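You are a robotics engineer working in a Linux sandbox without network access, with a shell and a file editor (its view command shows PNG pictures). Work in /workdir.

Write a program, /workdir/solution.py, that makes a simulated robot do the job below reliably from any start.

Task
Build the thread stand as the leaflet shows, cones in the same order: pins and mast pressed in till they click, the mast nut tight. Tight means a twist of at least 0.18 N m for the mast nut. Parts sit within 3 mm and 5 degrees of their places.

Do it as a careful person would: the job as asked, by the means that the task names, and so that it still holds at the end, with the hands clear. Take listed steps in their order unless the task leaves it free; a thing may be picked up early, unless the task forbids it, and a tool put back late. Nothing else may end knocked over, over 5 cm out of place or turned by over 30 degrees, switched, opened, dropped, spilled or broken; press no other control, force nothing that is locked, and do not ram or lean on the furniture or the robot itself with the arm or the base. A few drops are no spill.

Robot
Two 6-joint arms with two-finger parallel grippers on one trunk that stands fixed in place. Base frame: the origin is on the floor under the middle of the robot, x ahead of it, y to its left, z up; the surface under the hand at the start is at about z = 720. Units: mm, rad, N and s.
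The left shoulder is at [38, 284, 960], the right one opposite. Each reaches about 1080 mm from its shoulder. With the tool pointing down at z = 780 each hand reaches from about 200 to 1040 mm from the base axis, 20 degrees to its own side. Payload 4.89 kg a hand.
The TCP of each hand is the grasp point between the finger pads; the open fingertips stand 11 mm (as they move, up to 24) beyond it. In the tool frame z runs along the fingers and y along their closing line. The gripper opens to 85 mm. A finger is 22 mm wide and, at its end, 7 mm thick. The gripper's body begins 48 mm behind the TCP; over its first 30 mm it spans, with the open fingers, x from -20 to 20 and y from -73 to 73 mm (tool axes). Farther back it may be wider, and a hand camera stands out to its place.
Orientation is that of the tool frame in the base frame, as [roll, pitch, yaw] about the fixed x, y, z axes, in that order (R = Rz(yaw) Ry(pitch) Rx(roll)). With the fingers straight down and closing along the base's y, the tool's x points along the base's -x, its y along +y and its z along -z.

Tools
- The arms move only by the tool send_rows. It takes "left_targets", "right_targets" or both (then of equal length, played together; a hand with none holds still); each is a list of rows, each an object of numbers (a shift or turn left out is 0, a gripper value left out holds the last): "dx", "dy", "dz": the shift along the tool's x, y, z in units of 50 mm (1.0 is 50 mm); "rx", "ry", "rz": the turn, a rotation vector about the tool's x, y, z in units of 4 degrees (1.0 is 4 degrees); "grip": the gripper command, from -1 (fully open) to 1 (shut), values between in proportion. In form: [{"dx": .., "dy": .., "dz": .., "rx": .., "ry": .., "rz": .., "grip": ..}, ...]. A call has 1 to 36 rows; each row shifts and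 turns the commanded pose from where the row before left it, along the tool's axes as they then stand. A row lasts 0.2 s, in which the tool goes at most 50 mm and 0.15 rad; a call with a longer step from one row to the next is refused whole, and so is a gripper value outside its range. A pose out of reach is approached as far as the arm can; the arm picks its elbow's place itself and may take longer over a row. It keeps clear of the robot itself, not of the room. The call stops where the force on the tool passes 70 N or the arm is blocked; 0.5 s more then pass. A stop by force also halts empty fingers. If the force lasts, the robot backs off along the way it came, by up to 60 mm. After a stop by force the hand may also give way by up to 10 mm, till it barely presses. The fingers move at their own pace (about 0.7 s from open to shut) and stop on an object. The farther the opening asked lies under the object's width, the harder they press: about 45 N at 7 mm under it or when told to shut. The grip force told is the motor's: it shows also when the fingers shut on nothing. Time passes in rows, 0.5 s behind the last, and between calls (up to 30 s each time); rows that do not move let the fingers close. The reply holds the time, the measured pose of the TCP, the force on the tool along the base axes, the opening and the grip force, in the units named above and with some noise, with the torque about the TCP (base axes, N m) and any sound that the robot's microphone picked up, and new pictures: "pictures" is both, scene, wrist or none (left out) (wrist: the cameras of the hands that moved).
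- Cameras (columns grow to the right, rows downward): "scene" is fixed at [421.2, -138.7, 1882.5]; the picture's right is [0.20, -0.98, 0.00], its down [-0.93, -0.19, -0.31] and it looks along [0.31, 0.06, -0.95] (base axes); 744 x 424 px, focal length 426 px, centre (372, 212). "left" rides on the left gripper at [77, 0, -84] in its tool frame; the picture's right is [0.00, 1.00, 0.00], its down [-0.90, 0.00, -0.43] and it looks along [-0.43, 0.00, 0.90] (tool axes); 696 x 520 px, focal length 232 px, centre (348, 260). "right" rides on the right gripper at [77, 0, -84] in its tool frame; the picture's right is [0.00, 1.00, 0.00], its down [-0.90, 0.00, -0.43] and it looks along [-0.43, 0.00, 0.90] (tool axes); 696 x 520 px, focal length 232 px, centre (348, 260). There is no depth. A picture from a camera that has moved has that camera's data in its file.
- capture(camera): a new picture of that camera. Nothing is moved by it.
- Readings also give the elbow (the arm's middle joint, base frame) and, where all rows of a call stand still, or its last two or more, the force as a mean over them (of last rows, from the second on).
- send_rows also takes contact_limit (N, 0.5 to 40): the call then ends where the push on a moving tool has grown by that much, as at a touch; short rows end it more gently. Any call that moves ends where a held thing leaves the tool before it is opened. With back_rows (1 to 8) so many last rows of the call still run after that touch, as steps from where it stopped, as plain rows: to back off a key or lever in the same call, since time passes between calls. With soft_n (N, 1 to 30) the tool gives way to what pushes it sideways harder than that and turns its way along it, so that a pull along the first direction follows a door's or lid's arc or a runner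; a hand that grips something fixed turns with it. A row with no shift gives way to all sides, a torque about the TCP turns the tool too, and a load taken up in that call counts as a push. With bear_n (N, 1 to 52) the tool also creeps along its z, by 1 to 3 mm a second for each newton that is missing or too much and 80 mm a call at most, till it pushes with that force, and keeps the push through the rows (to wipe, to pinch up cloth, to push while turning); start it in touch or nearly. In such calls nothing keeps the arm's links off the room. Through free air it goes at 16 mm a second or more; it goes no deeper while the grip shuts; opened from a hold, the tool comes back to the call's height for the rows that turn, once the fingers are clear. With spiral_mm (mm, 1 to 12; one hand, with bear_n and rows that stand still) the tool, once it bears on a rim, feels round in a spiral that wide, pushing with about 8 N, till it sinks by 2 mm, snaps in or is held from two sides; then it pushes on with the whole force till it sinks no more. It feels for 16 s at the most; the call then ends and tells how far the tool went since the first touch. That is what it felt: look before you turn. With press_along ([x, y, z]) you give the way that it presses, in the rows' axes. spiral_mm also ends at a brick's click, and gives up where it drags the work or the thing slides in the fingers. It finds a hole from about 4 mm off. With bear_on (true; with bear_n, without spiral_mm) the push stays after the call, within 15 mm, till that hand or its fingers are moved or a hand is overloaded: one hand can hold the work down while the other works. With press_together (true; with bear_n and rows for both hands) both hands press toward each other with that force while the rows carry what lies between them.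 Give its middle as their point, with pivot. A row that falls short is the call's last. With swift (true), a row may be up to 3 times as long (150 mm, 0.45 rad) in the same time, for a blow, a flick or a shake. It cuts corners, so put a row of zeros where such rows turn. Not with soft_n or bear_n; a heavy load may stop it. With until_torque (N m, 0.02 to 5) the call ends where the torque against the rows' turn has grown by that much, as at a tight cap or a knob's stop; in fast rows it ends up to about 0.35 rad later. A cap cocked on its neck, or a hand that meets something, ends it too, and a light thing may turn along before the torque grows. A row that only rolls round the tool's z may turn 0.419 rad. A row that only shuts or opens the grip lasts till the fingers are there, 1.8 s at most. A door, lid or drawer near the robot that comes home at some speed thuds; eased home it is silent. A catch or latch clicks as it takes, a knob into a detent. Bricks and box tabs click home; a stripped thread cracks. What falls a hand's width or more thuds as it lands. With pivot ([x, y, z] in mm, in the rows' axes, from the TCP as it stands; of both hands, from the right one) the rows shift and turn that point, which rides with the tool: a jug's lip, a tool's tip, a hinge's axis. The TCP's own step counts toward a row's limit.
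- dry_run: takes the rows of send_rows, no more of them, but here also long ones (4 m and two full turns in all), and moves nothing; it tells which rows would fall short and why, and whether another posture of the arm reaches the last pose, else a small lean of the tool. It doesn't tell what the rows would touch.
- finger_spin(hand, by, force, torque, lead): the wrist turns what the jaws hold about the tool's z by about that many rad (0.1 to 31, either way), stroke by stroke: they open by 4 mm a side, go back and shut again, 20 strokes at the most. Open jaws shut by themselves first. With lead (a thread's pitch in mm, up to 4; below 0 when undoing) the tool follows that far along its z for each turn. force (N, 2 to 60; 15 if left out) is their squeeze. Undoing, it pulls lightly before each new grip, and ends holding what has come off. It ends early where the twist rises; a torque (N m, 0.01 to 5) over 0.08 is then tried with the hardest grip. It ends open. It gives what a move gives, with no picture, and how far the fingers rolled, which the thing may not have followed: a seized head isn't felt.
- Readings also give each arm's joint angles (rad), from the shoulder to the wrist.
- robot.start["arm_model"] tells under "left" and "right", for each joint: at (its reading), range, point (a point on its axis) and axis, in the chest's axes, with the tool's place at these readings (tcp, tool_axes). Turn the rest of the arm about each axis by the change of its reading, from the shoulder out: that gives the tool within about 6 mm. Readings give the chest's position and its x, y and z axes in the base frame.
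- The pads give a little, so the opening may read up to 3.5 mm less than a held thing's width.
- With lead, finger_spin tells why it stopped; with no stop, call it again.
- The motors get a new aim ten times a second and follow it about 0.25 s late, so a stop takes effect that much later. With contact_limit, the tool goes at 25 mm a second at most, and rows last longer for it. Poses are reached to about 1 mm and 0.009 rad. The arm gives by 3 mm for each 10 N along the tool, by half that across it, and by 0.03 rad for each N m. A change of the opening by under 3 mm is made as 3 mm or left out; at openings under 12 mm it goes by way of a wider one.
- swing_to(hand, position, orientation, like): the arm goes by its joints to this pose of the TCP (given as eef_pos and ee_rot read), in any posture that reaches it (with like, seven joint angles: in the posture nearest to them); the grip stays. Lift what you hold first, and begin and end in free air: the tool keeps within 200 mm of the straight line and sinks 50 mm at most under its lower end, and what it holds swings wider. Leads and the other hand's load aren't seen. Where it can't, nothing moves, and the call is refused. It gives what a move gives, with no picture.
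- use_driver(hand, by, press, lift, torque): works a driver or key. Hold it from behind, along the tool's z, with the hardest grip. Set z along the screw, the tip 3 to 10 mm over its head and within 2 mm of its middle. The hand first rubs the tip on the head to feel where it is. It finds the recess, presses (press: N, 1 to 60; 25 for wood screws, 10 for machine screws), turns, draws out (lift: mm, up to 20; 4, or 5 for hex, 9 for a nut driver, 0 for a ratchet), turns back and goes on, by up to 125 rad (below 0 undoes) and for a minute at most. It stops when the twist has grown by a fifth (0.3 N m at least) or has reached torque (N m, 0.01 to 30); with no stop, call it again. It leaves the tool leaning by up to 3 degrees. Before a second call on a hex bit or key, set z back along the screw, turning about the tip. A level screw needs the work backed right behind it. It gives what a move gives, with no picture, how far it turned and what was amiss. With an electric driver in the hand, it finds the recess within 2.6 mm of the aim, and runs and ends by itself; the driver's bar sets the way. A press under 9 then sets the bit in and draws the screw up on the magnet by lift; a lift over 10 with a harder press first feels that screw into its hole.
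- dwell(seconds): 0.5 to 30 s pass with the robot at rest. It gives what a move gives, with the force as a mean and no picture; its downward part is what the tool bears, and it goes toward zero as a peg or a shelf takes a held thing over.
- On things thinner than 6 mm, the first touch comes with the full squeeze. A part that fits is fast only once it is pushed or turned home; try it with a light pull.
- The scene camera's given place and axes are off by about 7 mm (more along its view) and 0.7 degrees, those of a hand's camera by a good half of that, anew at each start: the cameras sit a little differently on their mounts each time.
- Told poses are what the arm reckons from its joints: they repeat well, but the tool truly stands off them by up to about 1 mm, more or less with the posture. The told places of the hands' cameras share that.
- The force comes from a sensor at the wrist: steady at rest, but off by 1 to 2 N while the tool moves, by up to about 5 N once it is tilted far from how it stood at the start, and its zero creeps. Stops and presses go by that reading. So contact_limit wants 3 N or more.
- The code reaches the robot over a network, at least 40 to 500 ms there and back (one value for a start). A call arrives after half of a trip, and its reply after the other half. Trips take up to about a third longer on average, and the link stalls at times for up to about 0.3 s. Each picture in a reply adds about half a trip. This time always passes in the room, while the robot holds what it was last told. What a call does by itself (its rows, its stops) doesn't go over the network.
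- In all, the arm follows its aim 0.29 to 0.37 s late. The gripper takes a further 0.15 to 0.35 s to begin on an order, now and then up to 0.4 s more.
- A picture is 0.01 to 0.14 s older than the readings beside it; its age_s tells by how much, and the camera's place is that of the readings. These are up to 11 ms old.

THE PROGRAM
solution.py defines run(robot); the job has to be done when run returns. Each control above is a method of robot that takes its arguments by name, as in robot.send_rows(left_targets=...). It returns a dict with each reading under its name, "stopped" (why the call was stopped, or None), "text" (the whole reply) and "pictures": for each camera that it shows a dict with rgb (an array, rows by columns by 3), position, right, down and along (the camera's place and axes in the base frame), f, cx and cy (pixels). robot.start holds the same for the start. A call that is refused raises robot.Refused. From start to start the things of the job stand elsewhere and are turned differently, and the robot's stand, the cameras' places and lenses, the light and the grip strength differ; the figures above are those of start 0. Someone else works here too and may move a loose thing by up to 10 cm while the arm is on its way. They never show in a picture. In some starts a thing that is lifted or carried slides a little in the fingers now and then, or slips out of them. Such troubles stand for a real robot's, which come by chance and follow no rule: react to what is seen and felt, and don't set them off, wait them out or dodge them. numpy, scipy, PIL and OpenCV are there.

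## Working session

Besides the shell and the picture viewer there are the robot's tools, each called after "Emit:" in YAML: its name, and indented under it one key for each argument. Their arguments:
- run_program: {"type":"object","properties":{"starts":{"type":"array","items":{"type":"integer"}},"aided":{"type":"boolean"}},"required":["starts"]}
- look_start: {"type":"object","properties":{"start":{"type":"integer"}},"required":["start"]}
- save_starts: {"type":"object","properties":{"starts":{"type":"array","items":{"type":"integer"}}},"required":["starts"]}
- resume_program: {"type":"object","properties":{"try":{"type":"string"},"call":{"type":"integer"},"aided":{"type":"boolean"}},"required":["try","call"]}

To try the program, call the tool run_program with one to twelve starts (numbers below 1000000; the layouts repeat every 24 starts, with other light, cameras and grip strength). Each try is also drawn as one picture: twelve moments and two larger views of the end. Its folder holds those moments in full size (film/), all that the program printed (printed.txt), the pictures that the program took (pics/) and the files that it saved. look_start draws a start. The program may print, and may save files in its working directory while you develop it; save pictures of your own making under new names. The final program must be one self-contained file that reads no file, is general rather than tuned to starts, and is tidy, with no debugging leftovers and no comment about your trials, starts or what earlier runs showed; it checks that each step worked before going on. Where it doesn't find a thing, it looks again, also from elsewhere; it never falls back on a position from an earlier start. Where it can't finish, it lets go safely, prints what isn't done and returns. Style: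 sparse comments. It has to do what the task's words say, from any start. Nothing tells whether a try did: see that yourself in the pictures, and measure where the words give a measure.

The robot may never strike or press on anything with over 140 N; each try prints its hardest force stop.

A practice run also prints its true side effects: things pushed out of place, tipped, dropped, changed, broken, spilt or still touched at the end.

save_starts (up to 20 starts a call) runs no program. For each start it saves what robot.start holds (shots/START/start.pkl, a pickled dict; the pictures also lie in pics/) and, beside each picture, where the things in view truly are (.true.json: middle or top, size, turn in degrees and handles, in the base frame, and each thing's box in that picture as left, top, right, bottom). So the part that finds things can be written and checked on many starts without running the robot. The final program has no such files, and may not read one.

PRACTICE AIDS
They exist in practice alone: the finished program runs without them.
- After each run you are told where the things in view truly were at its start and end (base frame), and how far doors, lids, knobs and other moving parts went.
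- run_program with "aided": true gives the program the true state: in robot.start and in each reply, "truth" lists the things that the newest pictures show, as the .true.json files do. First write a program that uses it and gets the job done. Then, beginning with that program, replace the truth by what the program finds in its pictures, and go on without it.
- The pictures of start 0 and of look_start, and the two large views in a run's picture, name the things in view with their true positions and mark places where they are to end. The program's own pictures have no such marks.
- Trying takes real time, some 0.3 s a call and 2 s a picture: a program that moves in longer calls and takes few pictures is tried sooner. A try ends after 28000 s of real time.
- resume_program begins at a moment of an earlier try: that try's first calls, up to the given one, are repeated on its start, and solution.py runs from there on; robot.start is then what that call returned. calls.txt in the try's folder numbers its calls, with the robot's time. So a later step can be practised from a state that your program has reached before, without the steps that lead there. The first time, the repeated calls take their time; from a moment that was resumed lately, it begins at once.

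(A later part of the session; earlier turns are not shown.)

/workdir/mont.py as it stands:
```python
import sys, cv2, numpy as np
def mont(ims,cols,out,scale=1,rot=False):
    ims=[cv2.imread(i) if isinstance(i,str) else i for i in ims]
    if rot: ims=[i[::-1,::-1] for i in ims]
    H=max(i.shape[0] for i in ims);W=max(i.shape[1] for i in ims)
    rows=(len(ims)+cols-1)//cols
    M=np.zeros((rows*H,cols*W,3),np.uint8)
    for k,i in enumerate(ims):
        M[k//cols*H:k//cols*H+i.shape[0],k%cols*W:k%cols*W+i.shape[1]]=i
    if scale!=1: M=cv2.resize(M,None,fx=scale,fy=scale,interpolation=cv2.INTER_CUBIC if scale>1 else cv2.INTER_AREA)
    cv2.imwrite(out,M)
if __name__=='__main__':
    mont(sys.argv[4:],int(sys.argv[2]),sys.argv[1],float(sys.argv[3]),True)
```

```bash
cd /workdir && ls && wc -l src/* && cat build.py dev.py core.py
```

```text
__pycache__
build.py
cal.pkl
core.py
data.py
dev.py
fix_c.npy
fix_l.npy
lib0.py
lib1.py
m1.py
m2.py
m3.py
m4.py
m5.py
m6.py
m7.py
mont.py
old1
pics
rect.py
runs
shots
show.py
solution.py
src
start0
t1.py
t10.py
t11.py
t12.py
t13.py
t14.py
t15.py
t16.py
t17.py
t18.py
t19.py
t2.py
t20.py
t21.py
t3.py
t4.py
t5.py
t6.py
t7.py
t8.py
t9.py
v
vis0.py
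worlds.pkl
  194 src/a_motion.py
  204 src/b_shapes.py
  273 src/c_vision.py
  161 src/d_find.py
  316 src/e_plan.py
  606 src/f_job.py
 1754 total
import glob,sys
src=''.join(open(f).read() for f in sorted(glob.glob('/workdir/src/[a-y]_*.py')))
if 'final' in sys.argv:
    src=''.join(l for l in src.splitlines(True) if '#DEV' not in l)
else:
    src+='''

import sys
sys.path.insert(0,'/workdir')
import dev
np.set_printoptions(suppress=True,precision=1,linewidth=250)
def note(*a):
    f=lambda x: f'{x:.2f}' if isinstance(x,float) else str(x)
    open('notes.txt','a').write(f'{REC.n} t{REC.clock:.0f} '+' '.join(map(f,a))+'\\n')
'''
    for a in sys.argv[1:]: src+=open(a).read()
open('/workdir/solution.py','w').write(src)
"""dev helpers: recording robot, loading logs"""
import pickle, json, glob, os, sys, numpy as np, cv2
class Rec:
    def __init__(s,robot):
        s.r=robot; s.start=robot.start; s.Refused=robot.Refused; s.f=open('log.pkl','wb'); s.n=0; s.clock=0; s.put('start',{},robot.start)
    def put(s,name,kw,rep):
        rep=dict(rep)
        if rep.get('pictures'):
            rep['pictures']={k:{**p,'rgb':cv2.imencode('.png',p['rgb'])[1]} for k,p in rep['pictures'].items()}
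        pickle.dump((name,kw,rep),s.f); s.f.flush()
    def __getattr__(s,name):
        fn=getattr(s.r,name)
        def call(**kw):
            rep=fn(**kw); s.n+=1; s.clock=rep.get('clock',s.clock); s.put(name,kw,rep); return rep
        return call
def rundir(run):
    return run if os.path.isdir(str(run)) else glob.glob(f'/workdir/runs/{int(run):03d}_*')[0]
def log(run):
    out=[]; f=open(rundir(run)+'/log.pkl','rb')
    while True:
        try: out.append(pickle.load(f))
        except Exception: return out
def pic(p):
    return {**p,'rgb':cv2.imdecode(p['rgb'],1)}
import glob as _g
for _f in sorted(_g.glob('/workdir/src/[a-y]_*.py')): exec(compile(open(_f).read(),_f,'exec'))
note=lambda *a: None
np.set_printoptions(suppress=True,precision=2,linewidth=170)
import dev, data, glob, pickle, time
from mont import mont
class FakeRobot:
    def __init__(s,start): s.start=start
def load_survey(start):
    L=dev.log(glob.glob(f'/workdir/runs/01[123]_start{start}')[0])
    arms={s:Arm(FakeRobot(L[0][2]),s) for s in ('left','right')}; V={'left':[],'right':[]}
    for name,kw,rep in L[1:]:
        if name=='send_rows':
            for s in arms:
                if s+'_targets' in kw: arms[s].read(rep)
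        elif kw['camera'] in arms: V[kw['camera']].append(View(dev.pic(rep['pictures'][kw['camera']]),arms[kw['camera']]))
    return arms,V,L[0][2]['truth']+[t for _,_,r in L[1:] for t in r.get('truth',[])]
def save(ims,cols,scale=1,name='a'):
    mont([np.ascontiguousarray(np.clip(i if i.ndim==3 else np.dstack([i]*3),0,255).astype(np.uint8)[...,::-1]) for i in ims],cols,f'/workdir/v/{name}.png',scale)
def overlay(view,things,zoom=3,pad=25,box=None,text=''):
    pts=[]
    for t in things:
        e=edge_points(view,t,view.hand); pts.append(view.project(t.to_world(e[:,0])))
    pts=np.concatenate(pts) if pts else np.zeros((0,2))
    if box is None:
        c=(pts.min(0)+pts.max(0))/2 if len(pts) else view.project(things[0].p); h=(np.ptp(pts,axis=0).max()/2+pad) if len(pts) else 60
    else: c,h=np.array(box[:2]),box[2]
    S=zoom if zoom>20 else int(2*h*zoom); k=S/(2*h)
    M=np.array([[-k,0,S/2+k*c[0]],[0,-k,S/2+k*c[1]]])
    im=cv2.warpAffine(np.clip(view.rgb,0,255).astype(np.uint8),M,(S,S),flags=cv2.INTER_CUBIC)
    for p in pts@M[:,:2].T+M[:,2]: cv2.circle(im,(int(p[0]*8),int(p[1]*8)),8,(0,255,0),-1,cv2.LINE_AA,3)
    cv2.putText(im,text,(2,12),0,0.42,(255,0,255),1)
    return im
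def calibrated(s):
    arms,V,T=load_survey(s); cal=pickle.load(open('/workdir/cal.pkl','rb'))
    for side,a in arms.items():
        a.camera_fix,a.table,a.table_colour=cal[s,side]; a.table=getattr(a,"table",None) or 720
        for v in V[side]: v.refresh()
    T=list({(t['name'],round(t['centre'][0]),round(t['centre'][1])):t for t in T}.values())
    return arms,V,T
class _A: pass
def old(path,width=85):
    rep=pickle.load(open('/workdir/runs/'+path+'.pkl','rb')); side,p=list(rep['pictures'].items())[0]
    a=_A(); a.held=None; a.camera_fix=np.load('/workdir/fix_l.npy' if side=='left' else '/workdir/fix_c.npy'); a.table=getattr(a,"table",None) or 720; a.width=width
    M=np.array([p['right'],p['down'],p['along']]); a.R=M.T@np.array([[0,1,0],[-.9,0,-.43],[-.43,0,.9]]); a.p=np.array(p['position'])-a.R@[77,0,-84]
    a.table_colour=np.full(3,140.); v=View(p,a); P=Plan((700,0),(250,500),10).level(720); a.table_colour=np.median(v.sample(v.rgb,P)[v.shows(P)],0)
    return v
def replay(run):
    """views of a dev run by call number, with the calibration that the run found"""
    L=dev.log(run if '/' in str(run) else glob.glob(f'/workdir/runs/{run}*')[0])
    arms={s:Arm(FakeRobot(L[0][2]),s) for s in ('left','right')}; V={}; lazy={}
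    import copy
    for i,(name,kw,rep) in enumerate(L[1:],1):
        if name!='capture':
            for s in arms:
                if s+'_eef_pos' in rep: arms[s].read(rep)
        elif kw['camera'] in arms: lazy[i]=(rep['pictures'][kw['camera']],copy.copy(arms[kw['camera']]))
    cf=dev.rundir(run if '/' in str(run) else glob.glob(f'/workdir/runs/{run}*')[0])+'/cal.pkl'
    import os
    if os.path.exists(cf): cal=pickle.load(open(cf,'rb'))
    else:
        cal={}
        for s,a in arms.items():
            ids=[i for i in lazy if lazy[i][1].side==s][:10]; vs=[]
            for i in ids: v=View(dev.pic(lazy[i][0]),lazy[i][1]); v.arm=a; vs.append(v)
            P=Plan((700,0),(250,400),10).level(720); a.table_colour=np.median([np.median(v.sample(v.rgb,P)[v.shows(P)],0) for v in vs[:4]],0)
            fix,z=calibrate(vs[4:],find_guide(vs[:4],Plan(),738)); cal[s]=(fix,z-28,a.table_colour)
        pickle.dump(cal,open(cf,'wb'))
    def view(i):
        p,a=lazy[i]; a.camera_fix,a.table,a.table_colour=cal[a.side]; a.table=getattr(a,"table",None) or 720
        return View(dev.pic(p),a)
    return L,view,np.mean([c[1] for c in cal.values()])
```

```bash
cd /workdir && cat src/a_motion.py src/b_shapes.py
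```

```text
"""Builds the thread stand: pins, pads, holders, cones, mast, guide, nut."""
import copy
import itertools
from dataclasses import dataclass, field
from functools import cached_property

import cv2
import numpy as np
from scipy.ndimage import gaussian_filter1d, map_coordinates
from scipy.optimize import least_squares
from scipy.spatial.transform import Rotation

UP = np.array([0.0, 0.0, 1.0])
norm = np.linalg.norm


class Trouble(Exception):
    """A step did not work out; the message says what was seen or felt."""


def unit(v):
    return v / np.maximum(norm(v, axis=-1, keepdims=True), 1e-9)


def wrap(angle, period=2 * np.pi):
    return (angle + period / 2) % period - period / 2


def spin(yaw):
    c, s = np.cos(yaw), np.sin(yaw)
    return np.array([[c, -s, 0], [s, c, 0], [0, 0, 1.0]])


def pitched(angle):
    c, s = np.cos(angle), np.sin(angle)
    return np.array([[c, 0, s], [0, 1.0, 0], [-s, 0, c]])


def step_up(value, low, high):
    return np.clip((value - low) / (high - low), 0, 1)


def apart(a, b):
    """The distance seen from above."""
    return norm(a[..., :2] - b[..., :2], axis=-1)


def heading(yaw):
    return np.stack([np.cos(yaw), np.sin(yaw), 0 * yaw], -1)


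# ---------------------------------------------------------------- arms
# A pose is [x, y, z, yaw, tilt]. The jaws always close along a level line;
# tilt swings the fingers about that line, towards the heading yaw.

SHOULDER, OFFSET, UPPER, FORE, WRIST, HAND = (60, 420, 960), 134, 425, 392, 100, 242
MAX_STRETCH, MAX_ROLL = 814, np.radians(171)
CAMERA = np.array([77.0, 0, -84])


def tool_axes(q):
    ahead, tilt = heading(q[..., 3]), q[..., 4:5]
    x = -ahead * np.cos(tilt) - UP * np.sin(tilt)
    z = ahead * np.sin(tilt) - UP * np.cos(tilt)
    return np.stack([x, np.cross(z, x), z], -1)


def between(a, b, step=45.0, turn=0.13):
    """The poses after a, up to b."""
    d = b - a
    n = max(1, int(np.ceil(max(norm(d[:3]) / step, norm(d[3:]) / turn))))
    return a + d * np.arange(1, n + 1)[:, None] / n


def moved(q, shift):
    return q + np.r_[shift, 0, 0]


def withdrawn(q, distance):
    back = -tool_axes(q)[..., 2]
    return q + distance * np.concatenate([back, 0 * back[..., :2]], -1)


class Arm:
    def __init__(self, robot, side):
        self.robot, self.side = robot, side
        self.sign = 1 if side == "left" else -1
        self.shoulder = np.array(SHOULDER) * [1.0, self.sign, 1]
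        self.camera_fix, self.table = np.zeros(6), None  # as calibrated; the table's level as this arm sees it
        self.table_colour = np.full(3, 140.0)
        self.held, self.hold = None, None  # the load in the tool's frame, and how it is held
        self.shut_width, self.clicked = 0.0, False
        self.read(robot.start)
        self.sync()
        self.idle_force = self.force

    def read(self, reply):
        self.reply = reply
        get = lambda name: np.array(reply[f"{self.side}_{name}"], float)
        self.p, self.R = get("eef_pos"), Rotation.from_euler("xyz", get("ee_rot")).as_matrix()
        self.force, self.torque = get("ft_force"), get("wrist_torque")
        self.width, self.squeeze = float(get("grip_width")), float(get("gripper_force"))
        self.clicked |= "snap" in str(reply.get("heard"))
        pan, *_, roll = -self.sign * get("joint angles")
        yaw = np.arctan2(-self.R[0, 1], self.R[1, 1])
        tilt = np.arctan2(-self.R[2, 0], -self.R[2, 2])
        self.q = np.r_[self.p, pan - roll + wrap(yaw - pan + roll), tilt]
        return reply

    def sync(self):
        self.aim, self.aim_axes = self.q.copy(), self.R

    def links(self, q):
        """Joint places for poses q, with how far the arm is stretched and the wrist rolled."""
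        axes = tool_axes(q)
        x, z = axes[..., 0], axes[..., 2]
        wrist = q[..., :3] - HAND * z
        d = wrist - self.shoulder
        radius = np.maximum(norm(d[..., :2], axis=-1), OFFSET)
        pan = np.arctan2(d[..., 1], d[..., 0]) + self.sign * np.arcsin(OFFSET / radius)
        out, left = heading(pan), heading(pan + np.pi / 2)
        link = unit(np.cross(z, left))
        bend = wrist - WRIST * link
        a, b = ((bend - self.shoulder) * out).sum(-1), bend[..., 2] - self.shoulder[2]
        stretch = np.hypot(a, b)
        cosine = (UPPER ** 2 + stretch ** 2 - FORE ** 2) / (2 * UPPER * stretch)
        rise = np.arctan2(b, a) + np.arccos(np.clip(cosine, -1, 1))
        elbow = self.shoulder + UPPER * (out * np.cos(rise)[..., None] + UP * np.sin(rise)[..., None])
        roll = np.arctan2((np.cross(-link, x) * z).sum(-1), (-link * x).sum(-1))
        roll = pan - q[..., 3] + wrap(roll - pan + q[..., 3])
        ok = (stretch < MAX_STRETCH) & (a > 220) & (abs(roll) < MAX_ROLL)
        ok &= abs((z * left).sum(-1)) < 0.8
        return dict(axes=axes, wrist=wrist, bend=bend, elbow=elbow, link=link,
                    outward=left * self.sign, stretch=stretch, roll=roll, ok=ok)

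    def load(self):
        return self.held.carried(self.p, self.R)

    def gripping(self):
        return self.width > self.shut_width - 3 and self.squeeze > 1.2

    def bearing(self, point):
        d = np.asarray(point)[:2] - self.shoulder[:2]
        return np.arctan2(d[1], d[0])

    def rows(self, poses):
        rows = []
        for q in poses:
            axes = tool_axes(q)
            shift = self.aim_axes.T @ (q[:3] - self.aim[:3]) / 50
            turn = Rotation.from_matrix(self.aim_axes.T @ axes).as_rotvec(degrees=True) / 4
            rows.append(dict(zip(("dx", "dy", "dz", "rx", "ry", "rz"), map(float, np.r_[shift, turn]))))
            self.aim, self.aim_axes = q.copy(), axes
        return rows

    def send(self, rows, **options):
        reply = self.read(self.robot.send_rows(**{f"{self.side}_targets": rows}, **options))
        if reply["stopped"]:
            self.sync()
        return reply["stopped"]

    def follow(self, *corners, step=45.0, **options):
        """Goes through the corners; returns why it was stopped, or None."""
        corners = [self.aim, *corners]
        poses = np.concatenate([between(a, b, step) for a, b in zip(corners, corners[1:])])
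        for start in range(0, len(poses), 36):
            if self.send(self.rows(poses[start:start + 36]), **options):
                return self.reply["stopped"]

    def wait(self, seconds=0.5):
        self.read(self.robot.dwell(seconds=seconds))

    def jaws(self, width):
        """Sends the fingers to the width and waits till they rest."""
        opening = width > self.width
        self.send([{"grip": 1 - width / 42.5}])
        for _ in range(4):
            before = self.width
            if opening and before > width - 2.5:
                break
            self.wait()
            if abs(self.width - before) < 0.5:
                break

    def settle(self, target, point=np.zeros(3), within=0.45):
        """Brings a point that rides with the tool (tool axes) over the target."""
        for _ in range(4):
            miss = (target - self.p - self.R @ point) * [1, 1, 0]
            if norm(miss) < within:
                break
            self.follow(moved(self.aim, miss if norm(miss) > 1.5 else 0.7 * miss))

    def picture(self):
        return self.robot.capture(camera=self.side)["pictures"][self.side]


# ---------------------------------------------------------------- the kit
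# Sizes in mm. A part's frame has its origin under its middle, z up, y along its length.

LIGHT, DARK = (0.3, 0.3, 0.3), (-0.3, -0.3, -0.3)
RED, WARM, COLD, ANY = (0.7, -0.7, 0), (0.7, 0, -0.7), (-0.7, 0, 0.7), (0, 0, 0)
CIRCLE = heading(np.arange(36) * np.pi / 18)
SQUARE = np.array([[1, -1, 0], [1, 1, 0], [-1, 1, 0], [-1, -1, 0.0]])


def disc(z, r, y=0):
    return CIRCLE * r + [0, y, z]


def oblong(z, half_x, half_y):
    return SQUARE * [half_x, half_y, 0] + [0, 0, z]


class Round:
    def __init__(self, z0, z1, r0, r1=None):
        self.z, self.r = (z0, z1), (r0, r1 or r0)
        self.low, self.high = disc(z0, self.r[0]), disc(z1, self.r[1])

    def distance(self, p):
        side = np.hypot(p[..., 0], p[..., 1]) - np.interp(p[..., 2], self.z, self.r)
        end = np.maximum(self.z[0] - p[..., 2], p[..., 2] - self.z[1])
        return np.hypot(np.maximum(side, 0), np.maximum(end, 0)) + np.minimum(np.maximum(side, end), 0)


class Block:
    def __init__(self, z0, z1, half_x, half_y):
        self.middle, self.half = UP * (z0 + z1) / 2, np.array([half_x, half_y, (z1 - z0) / 2])
        self.low, self.high, self.z_top = oblong(z0, half_x, half_y), oblong(z1, half_x, half_y), z1

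    def distance(self, p):
        d = abs(p - self.middle) - self.half
        return norm(np.maximum(d, 0), axis=-1) + np.minimum(d.max(-1), 0)


class Tent:
    """The leaflet with its prop; the printed face rises from the y axis."""

    def __init__(self, half_y, depth, height):
        self.half_y, self.depth, self.height = half_y, depth, height
        self.low = oblong(0, depth / 2, half_y) + [depth / 2, 0, 0]
        self.high = oblong(height, 1, half_y) + [depth, 0, 0]

    def distance(self, p):
        face = (p[..., 2] * self.depth - p[..., 0] * self.height) / np.hypot(self.depth, self.height)
        d = np.stack([face, abs(p[..., 1]) - self.half_y, p[..., 2] - self.height], -1)
        return norm(np.maximum(d, 0), axis=-1) + np.minimum(d.max(-1), 0)


@dataclass(eq=False)
class Kind:
    name: str
    pieces: list
    outline: tuple = None  # how the part's colour differs from what lies around it
    marks: list = field(default_factory=list)  # flat loops, with how inside differs from outside
    round: bool = True
    postures: tuple = ()  # in which it can come to rest, its length along x

    @property
    def height(self):
        return self.pieces[-1].high[0, 2]

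    @cached_property
    def skin(self):
        """Points all over the surface."""
        points = []
        for piece in self.pieces:
            for share in np.linspace(0, 1, 2 + int((piece.high[0, 2] - piece.low[0, 2]) / 14)):
                loop = (piece.low + share * (piece.high - piece.low))[::3 if isinstance(piece, Round) else 1]
                for a, b in zip(loop, np.roll(loop, -1, 0)):
                    points += list(np.linspace(a, b, 1 + int(norm(b - a) / 16), endpoint=False))
        return np.array(points)

    @cached_property
    def radius(self):
        return norm(self.skin, axis=1).max()


PLACES = (135, 55, -55, -135)
RACK_PINS, RACK_MAST, RACK_FLOOR = (95, 50, 5, -40), -90, 6
CONE_ORDER = ("brown", "blue", "yellow", "white")
STANDING, LYING, INVERTED = pitched(0), pitched(np.pi / 2), pitched(np.pi)
ACROSS = np.pi / 2

BASE = Kind("base", [Block(0, 18, 42, 175), Block(18, 44, 13, 17)], round=False, marks=[
    (oblong(18, 42, 175), LIGHT), (oblong(44, 6.7, 10.7), DARK), *[(disc(18, 6, y), DARK) for y in PLACES]])
RACK = Kind("rack", [Block(0, 40, 30, 120)], WARM, round=False, marks=[
    (disc(39, 11.2, RACK_MAST), DARK), *[(disc(39, 5.8, y), DARK) for y in RACK_PINS]])
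BOARD = Kind("pad board", [Block(0, 4, 79, 79)], round=False)
PEDESTAL = Kind("pedestal", [Round(0, 18, 12)])
CRADLE = Kind("cradle", [Block(0, 4, 19, 88)], round=False)
TRESTLE = Kind("trestle", [Block(0, 18, 19, 7)], round=False)
LEAFLET = Kind("leaflet", [Tent(210, 152, 263)], round=False, marks=[
    (np.array([[0, 210, 0], [0, -210, 0], [152, -210, 263], [152, 210, 263.0]]), LIGHT)])
FLAT = (BASE, RACK, BOARD, PEDESTAL, CRADLE, TRESTLE)

PIN = Kind("pin", [Round(0, 86, 5), Round(86, 90, 5, 3.5)], ANY, postures=(LYING,))
PAD = Kind("pad", [Round(0, 7, 28)], DARK, [(disc(7, 7), ANY)], postures=(STANDING,))
HOLDER = Kind("holder", [Round(0, 24, 21, 18.5), Round(24, 40, 12)], RED, [(disc(40, 5.5), DARK)],
              postures=(STANDING, LYING, INVERTED))
CONE = Kind("cone", [Round(0, 9, 27), Round(9, 98, 29.3, 20.8), Round(98, 115, 14.9, 14.2)], ANY,
            [(disc(116, 10.8), DARK)], postures=(STANDING, LYING))
MAST = Kind("mast", [Block(0, 210, 5, 9), Block(210, 215, 8.5, 12.5), Block(215, 224, 5, 9), Round(224, 236, 3)],
            ANY, round=False, postures=(LYING, LYING @ spin(ACROSS)))
GUIDE = Kind("guide", [Block(0, 10, 11, 148)], marks=[(disc(10, 7, y), LIGHT) for y in PLACES],
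             round=False, postures=(spin(ACROSS),))
NUT = Kind("nut", [Round(1.5, 15, 13.6)], WARM, [(disc(16, 3.1), DARK)], postures=(STANDING, LYING))
PARTS, PRESSED = (PIN, PAD, HOLDER, CONE, MAST, GUIDE, NUT), (PIN, MAST)

EYELET = Kind("eyelet", [], marks=[(disc(0, 7), LIGHT)])
PIN_TOP = Kind("pin", [Round(70, 86, 5), Round(86, 90, 5, 3.5)], ANY, [(disc(90, 3.5), ANY)])
SOCKET = Kind("socket", [], marks=[(oblong(44, 6.7, 10.7), DARK), (oblong(44, 13, 17), ANY)], round=False)


@dataclass(eq=False)
class Thing:
    kind: Kind
    p: np.ndarray
    R: np.ndarray = field(default_factory=lambda: np.eye(3))
    colour: str = ""
    on: "Thing" = None  # what carries it
    mounted: bool = False

    def __str__(self):
        return f"{self.colour} {self.kind.name}".strip()

    @property
    def yaw(self):
        return np.arctan2(-self.R[0, 1], self.R[1, 1])

    @property
    def axis(self):
        return self.R[:, 2]

    @property
    def upright(self):
        return self.axis[2] > 0.98

    @property
    def middle(self):
        return self.at(0, 0, self.kind.height / 2)

    def at(self, *local):
        return self.p + self.R @ np.array(local, float)

    def to_world(self, points):
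        return points @ self.R.T + self.p

    def carried(self, p, R):
        return Thing(self.kind, p + R @ self.p, R @ self.R, self.colour)

    def seen_from(self, p, R):
        return self.carried(-R.T @ p, R.T)

    def distance(self, points):
        local = (points - self.p) @ self.R
        return np.min([piece.distance(local) for piece in self.kind.pieces], 0)


def mismatch(a, b):
    """How far the farthest point of one thing is from its place in the other; half turns of bars don't count."""
    if a.kind.round:
        return max(norm(a.p - b.p), norm(a.middle - b.middle), 0.5 * a.kind.radius * norm(a.axis - b.axis))
    return norm(a.p - b.p) + 100 * (abs(wrap(a.yaw - b.yaw, np.pi)) + norm(a.axis - b.axis))


def needs_standing(part):
    return not part.upright and part.kind not in PRESSED


def fingertip(width):
    """How far the fingertips stand beyond the TCP."""
    return np.sqrt(57 ** 2 - (width / 2 - 6) ** 2) - 32.5


def hand_hulls(width):
    gap, tip = width / 2, fingertip(width)
    finger = list(itertools.product((-11.5, 11.5), (gap, gap + 13), (tip - 40, tip)))
    linkage = [(s * x, y, z) for s in (-1, 1) for x, y, z in (
        (15, gap, tip - 38), (15, gap + 33, tip - 42), (20, 73, -90), (20, 5, -76), (20, gap - 1, tip - 48))]
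    palm = list(itertools.product((-20, 20), (-30, 30), (-90, -48)))
    return [np.array(palm)] + [np.array(h) * [1, s, 1] for h in (finger, linkage) for s in (-1, 1)]


def finger_points(width):
    """The outline of the fingertips, from shut on this width to open."""
    tip = fingertip(width)
    return np.array([(x, s * y, tip - h) for x in (-11, 0, 11) for h in (0, 12, 24)
                     for y in (width / 2 + 3, width / 2 + 16) for s in (-1, 1)])


def hand_spheres(width):
    gap, tip = width / 2, fingertip(width)
    finger = [(x, gap + y, tip - h, r) for x in (-6, 6) for y, h, r in ((4, 4.5, 5), (5.5, 14, 6.5), (5.5, 25, 6.5))]
    side = finger + [(0, gap + 8, tip - 36, 13), (0, gap + 18, tip - 48, 16), (0, 54, -68, 20), (0, 54, -88, 20),
                     (0, 27, -68, 20)]
    rest = [(0, 0, -68, 20), (0, 0, -92, 24), (-38, 0, -98, 24), (80, 0, -100, 22), (52, 0, -112, 16),
            *[(0, 0, -h, 42) for h in (132, 165, 200, 240, 268)]]
    return np.array([(x, s * y, z, r) for s in (-1, 1) for x, y, z, r in side] + rest, float)
```

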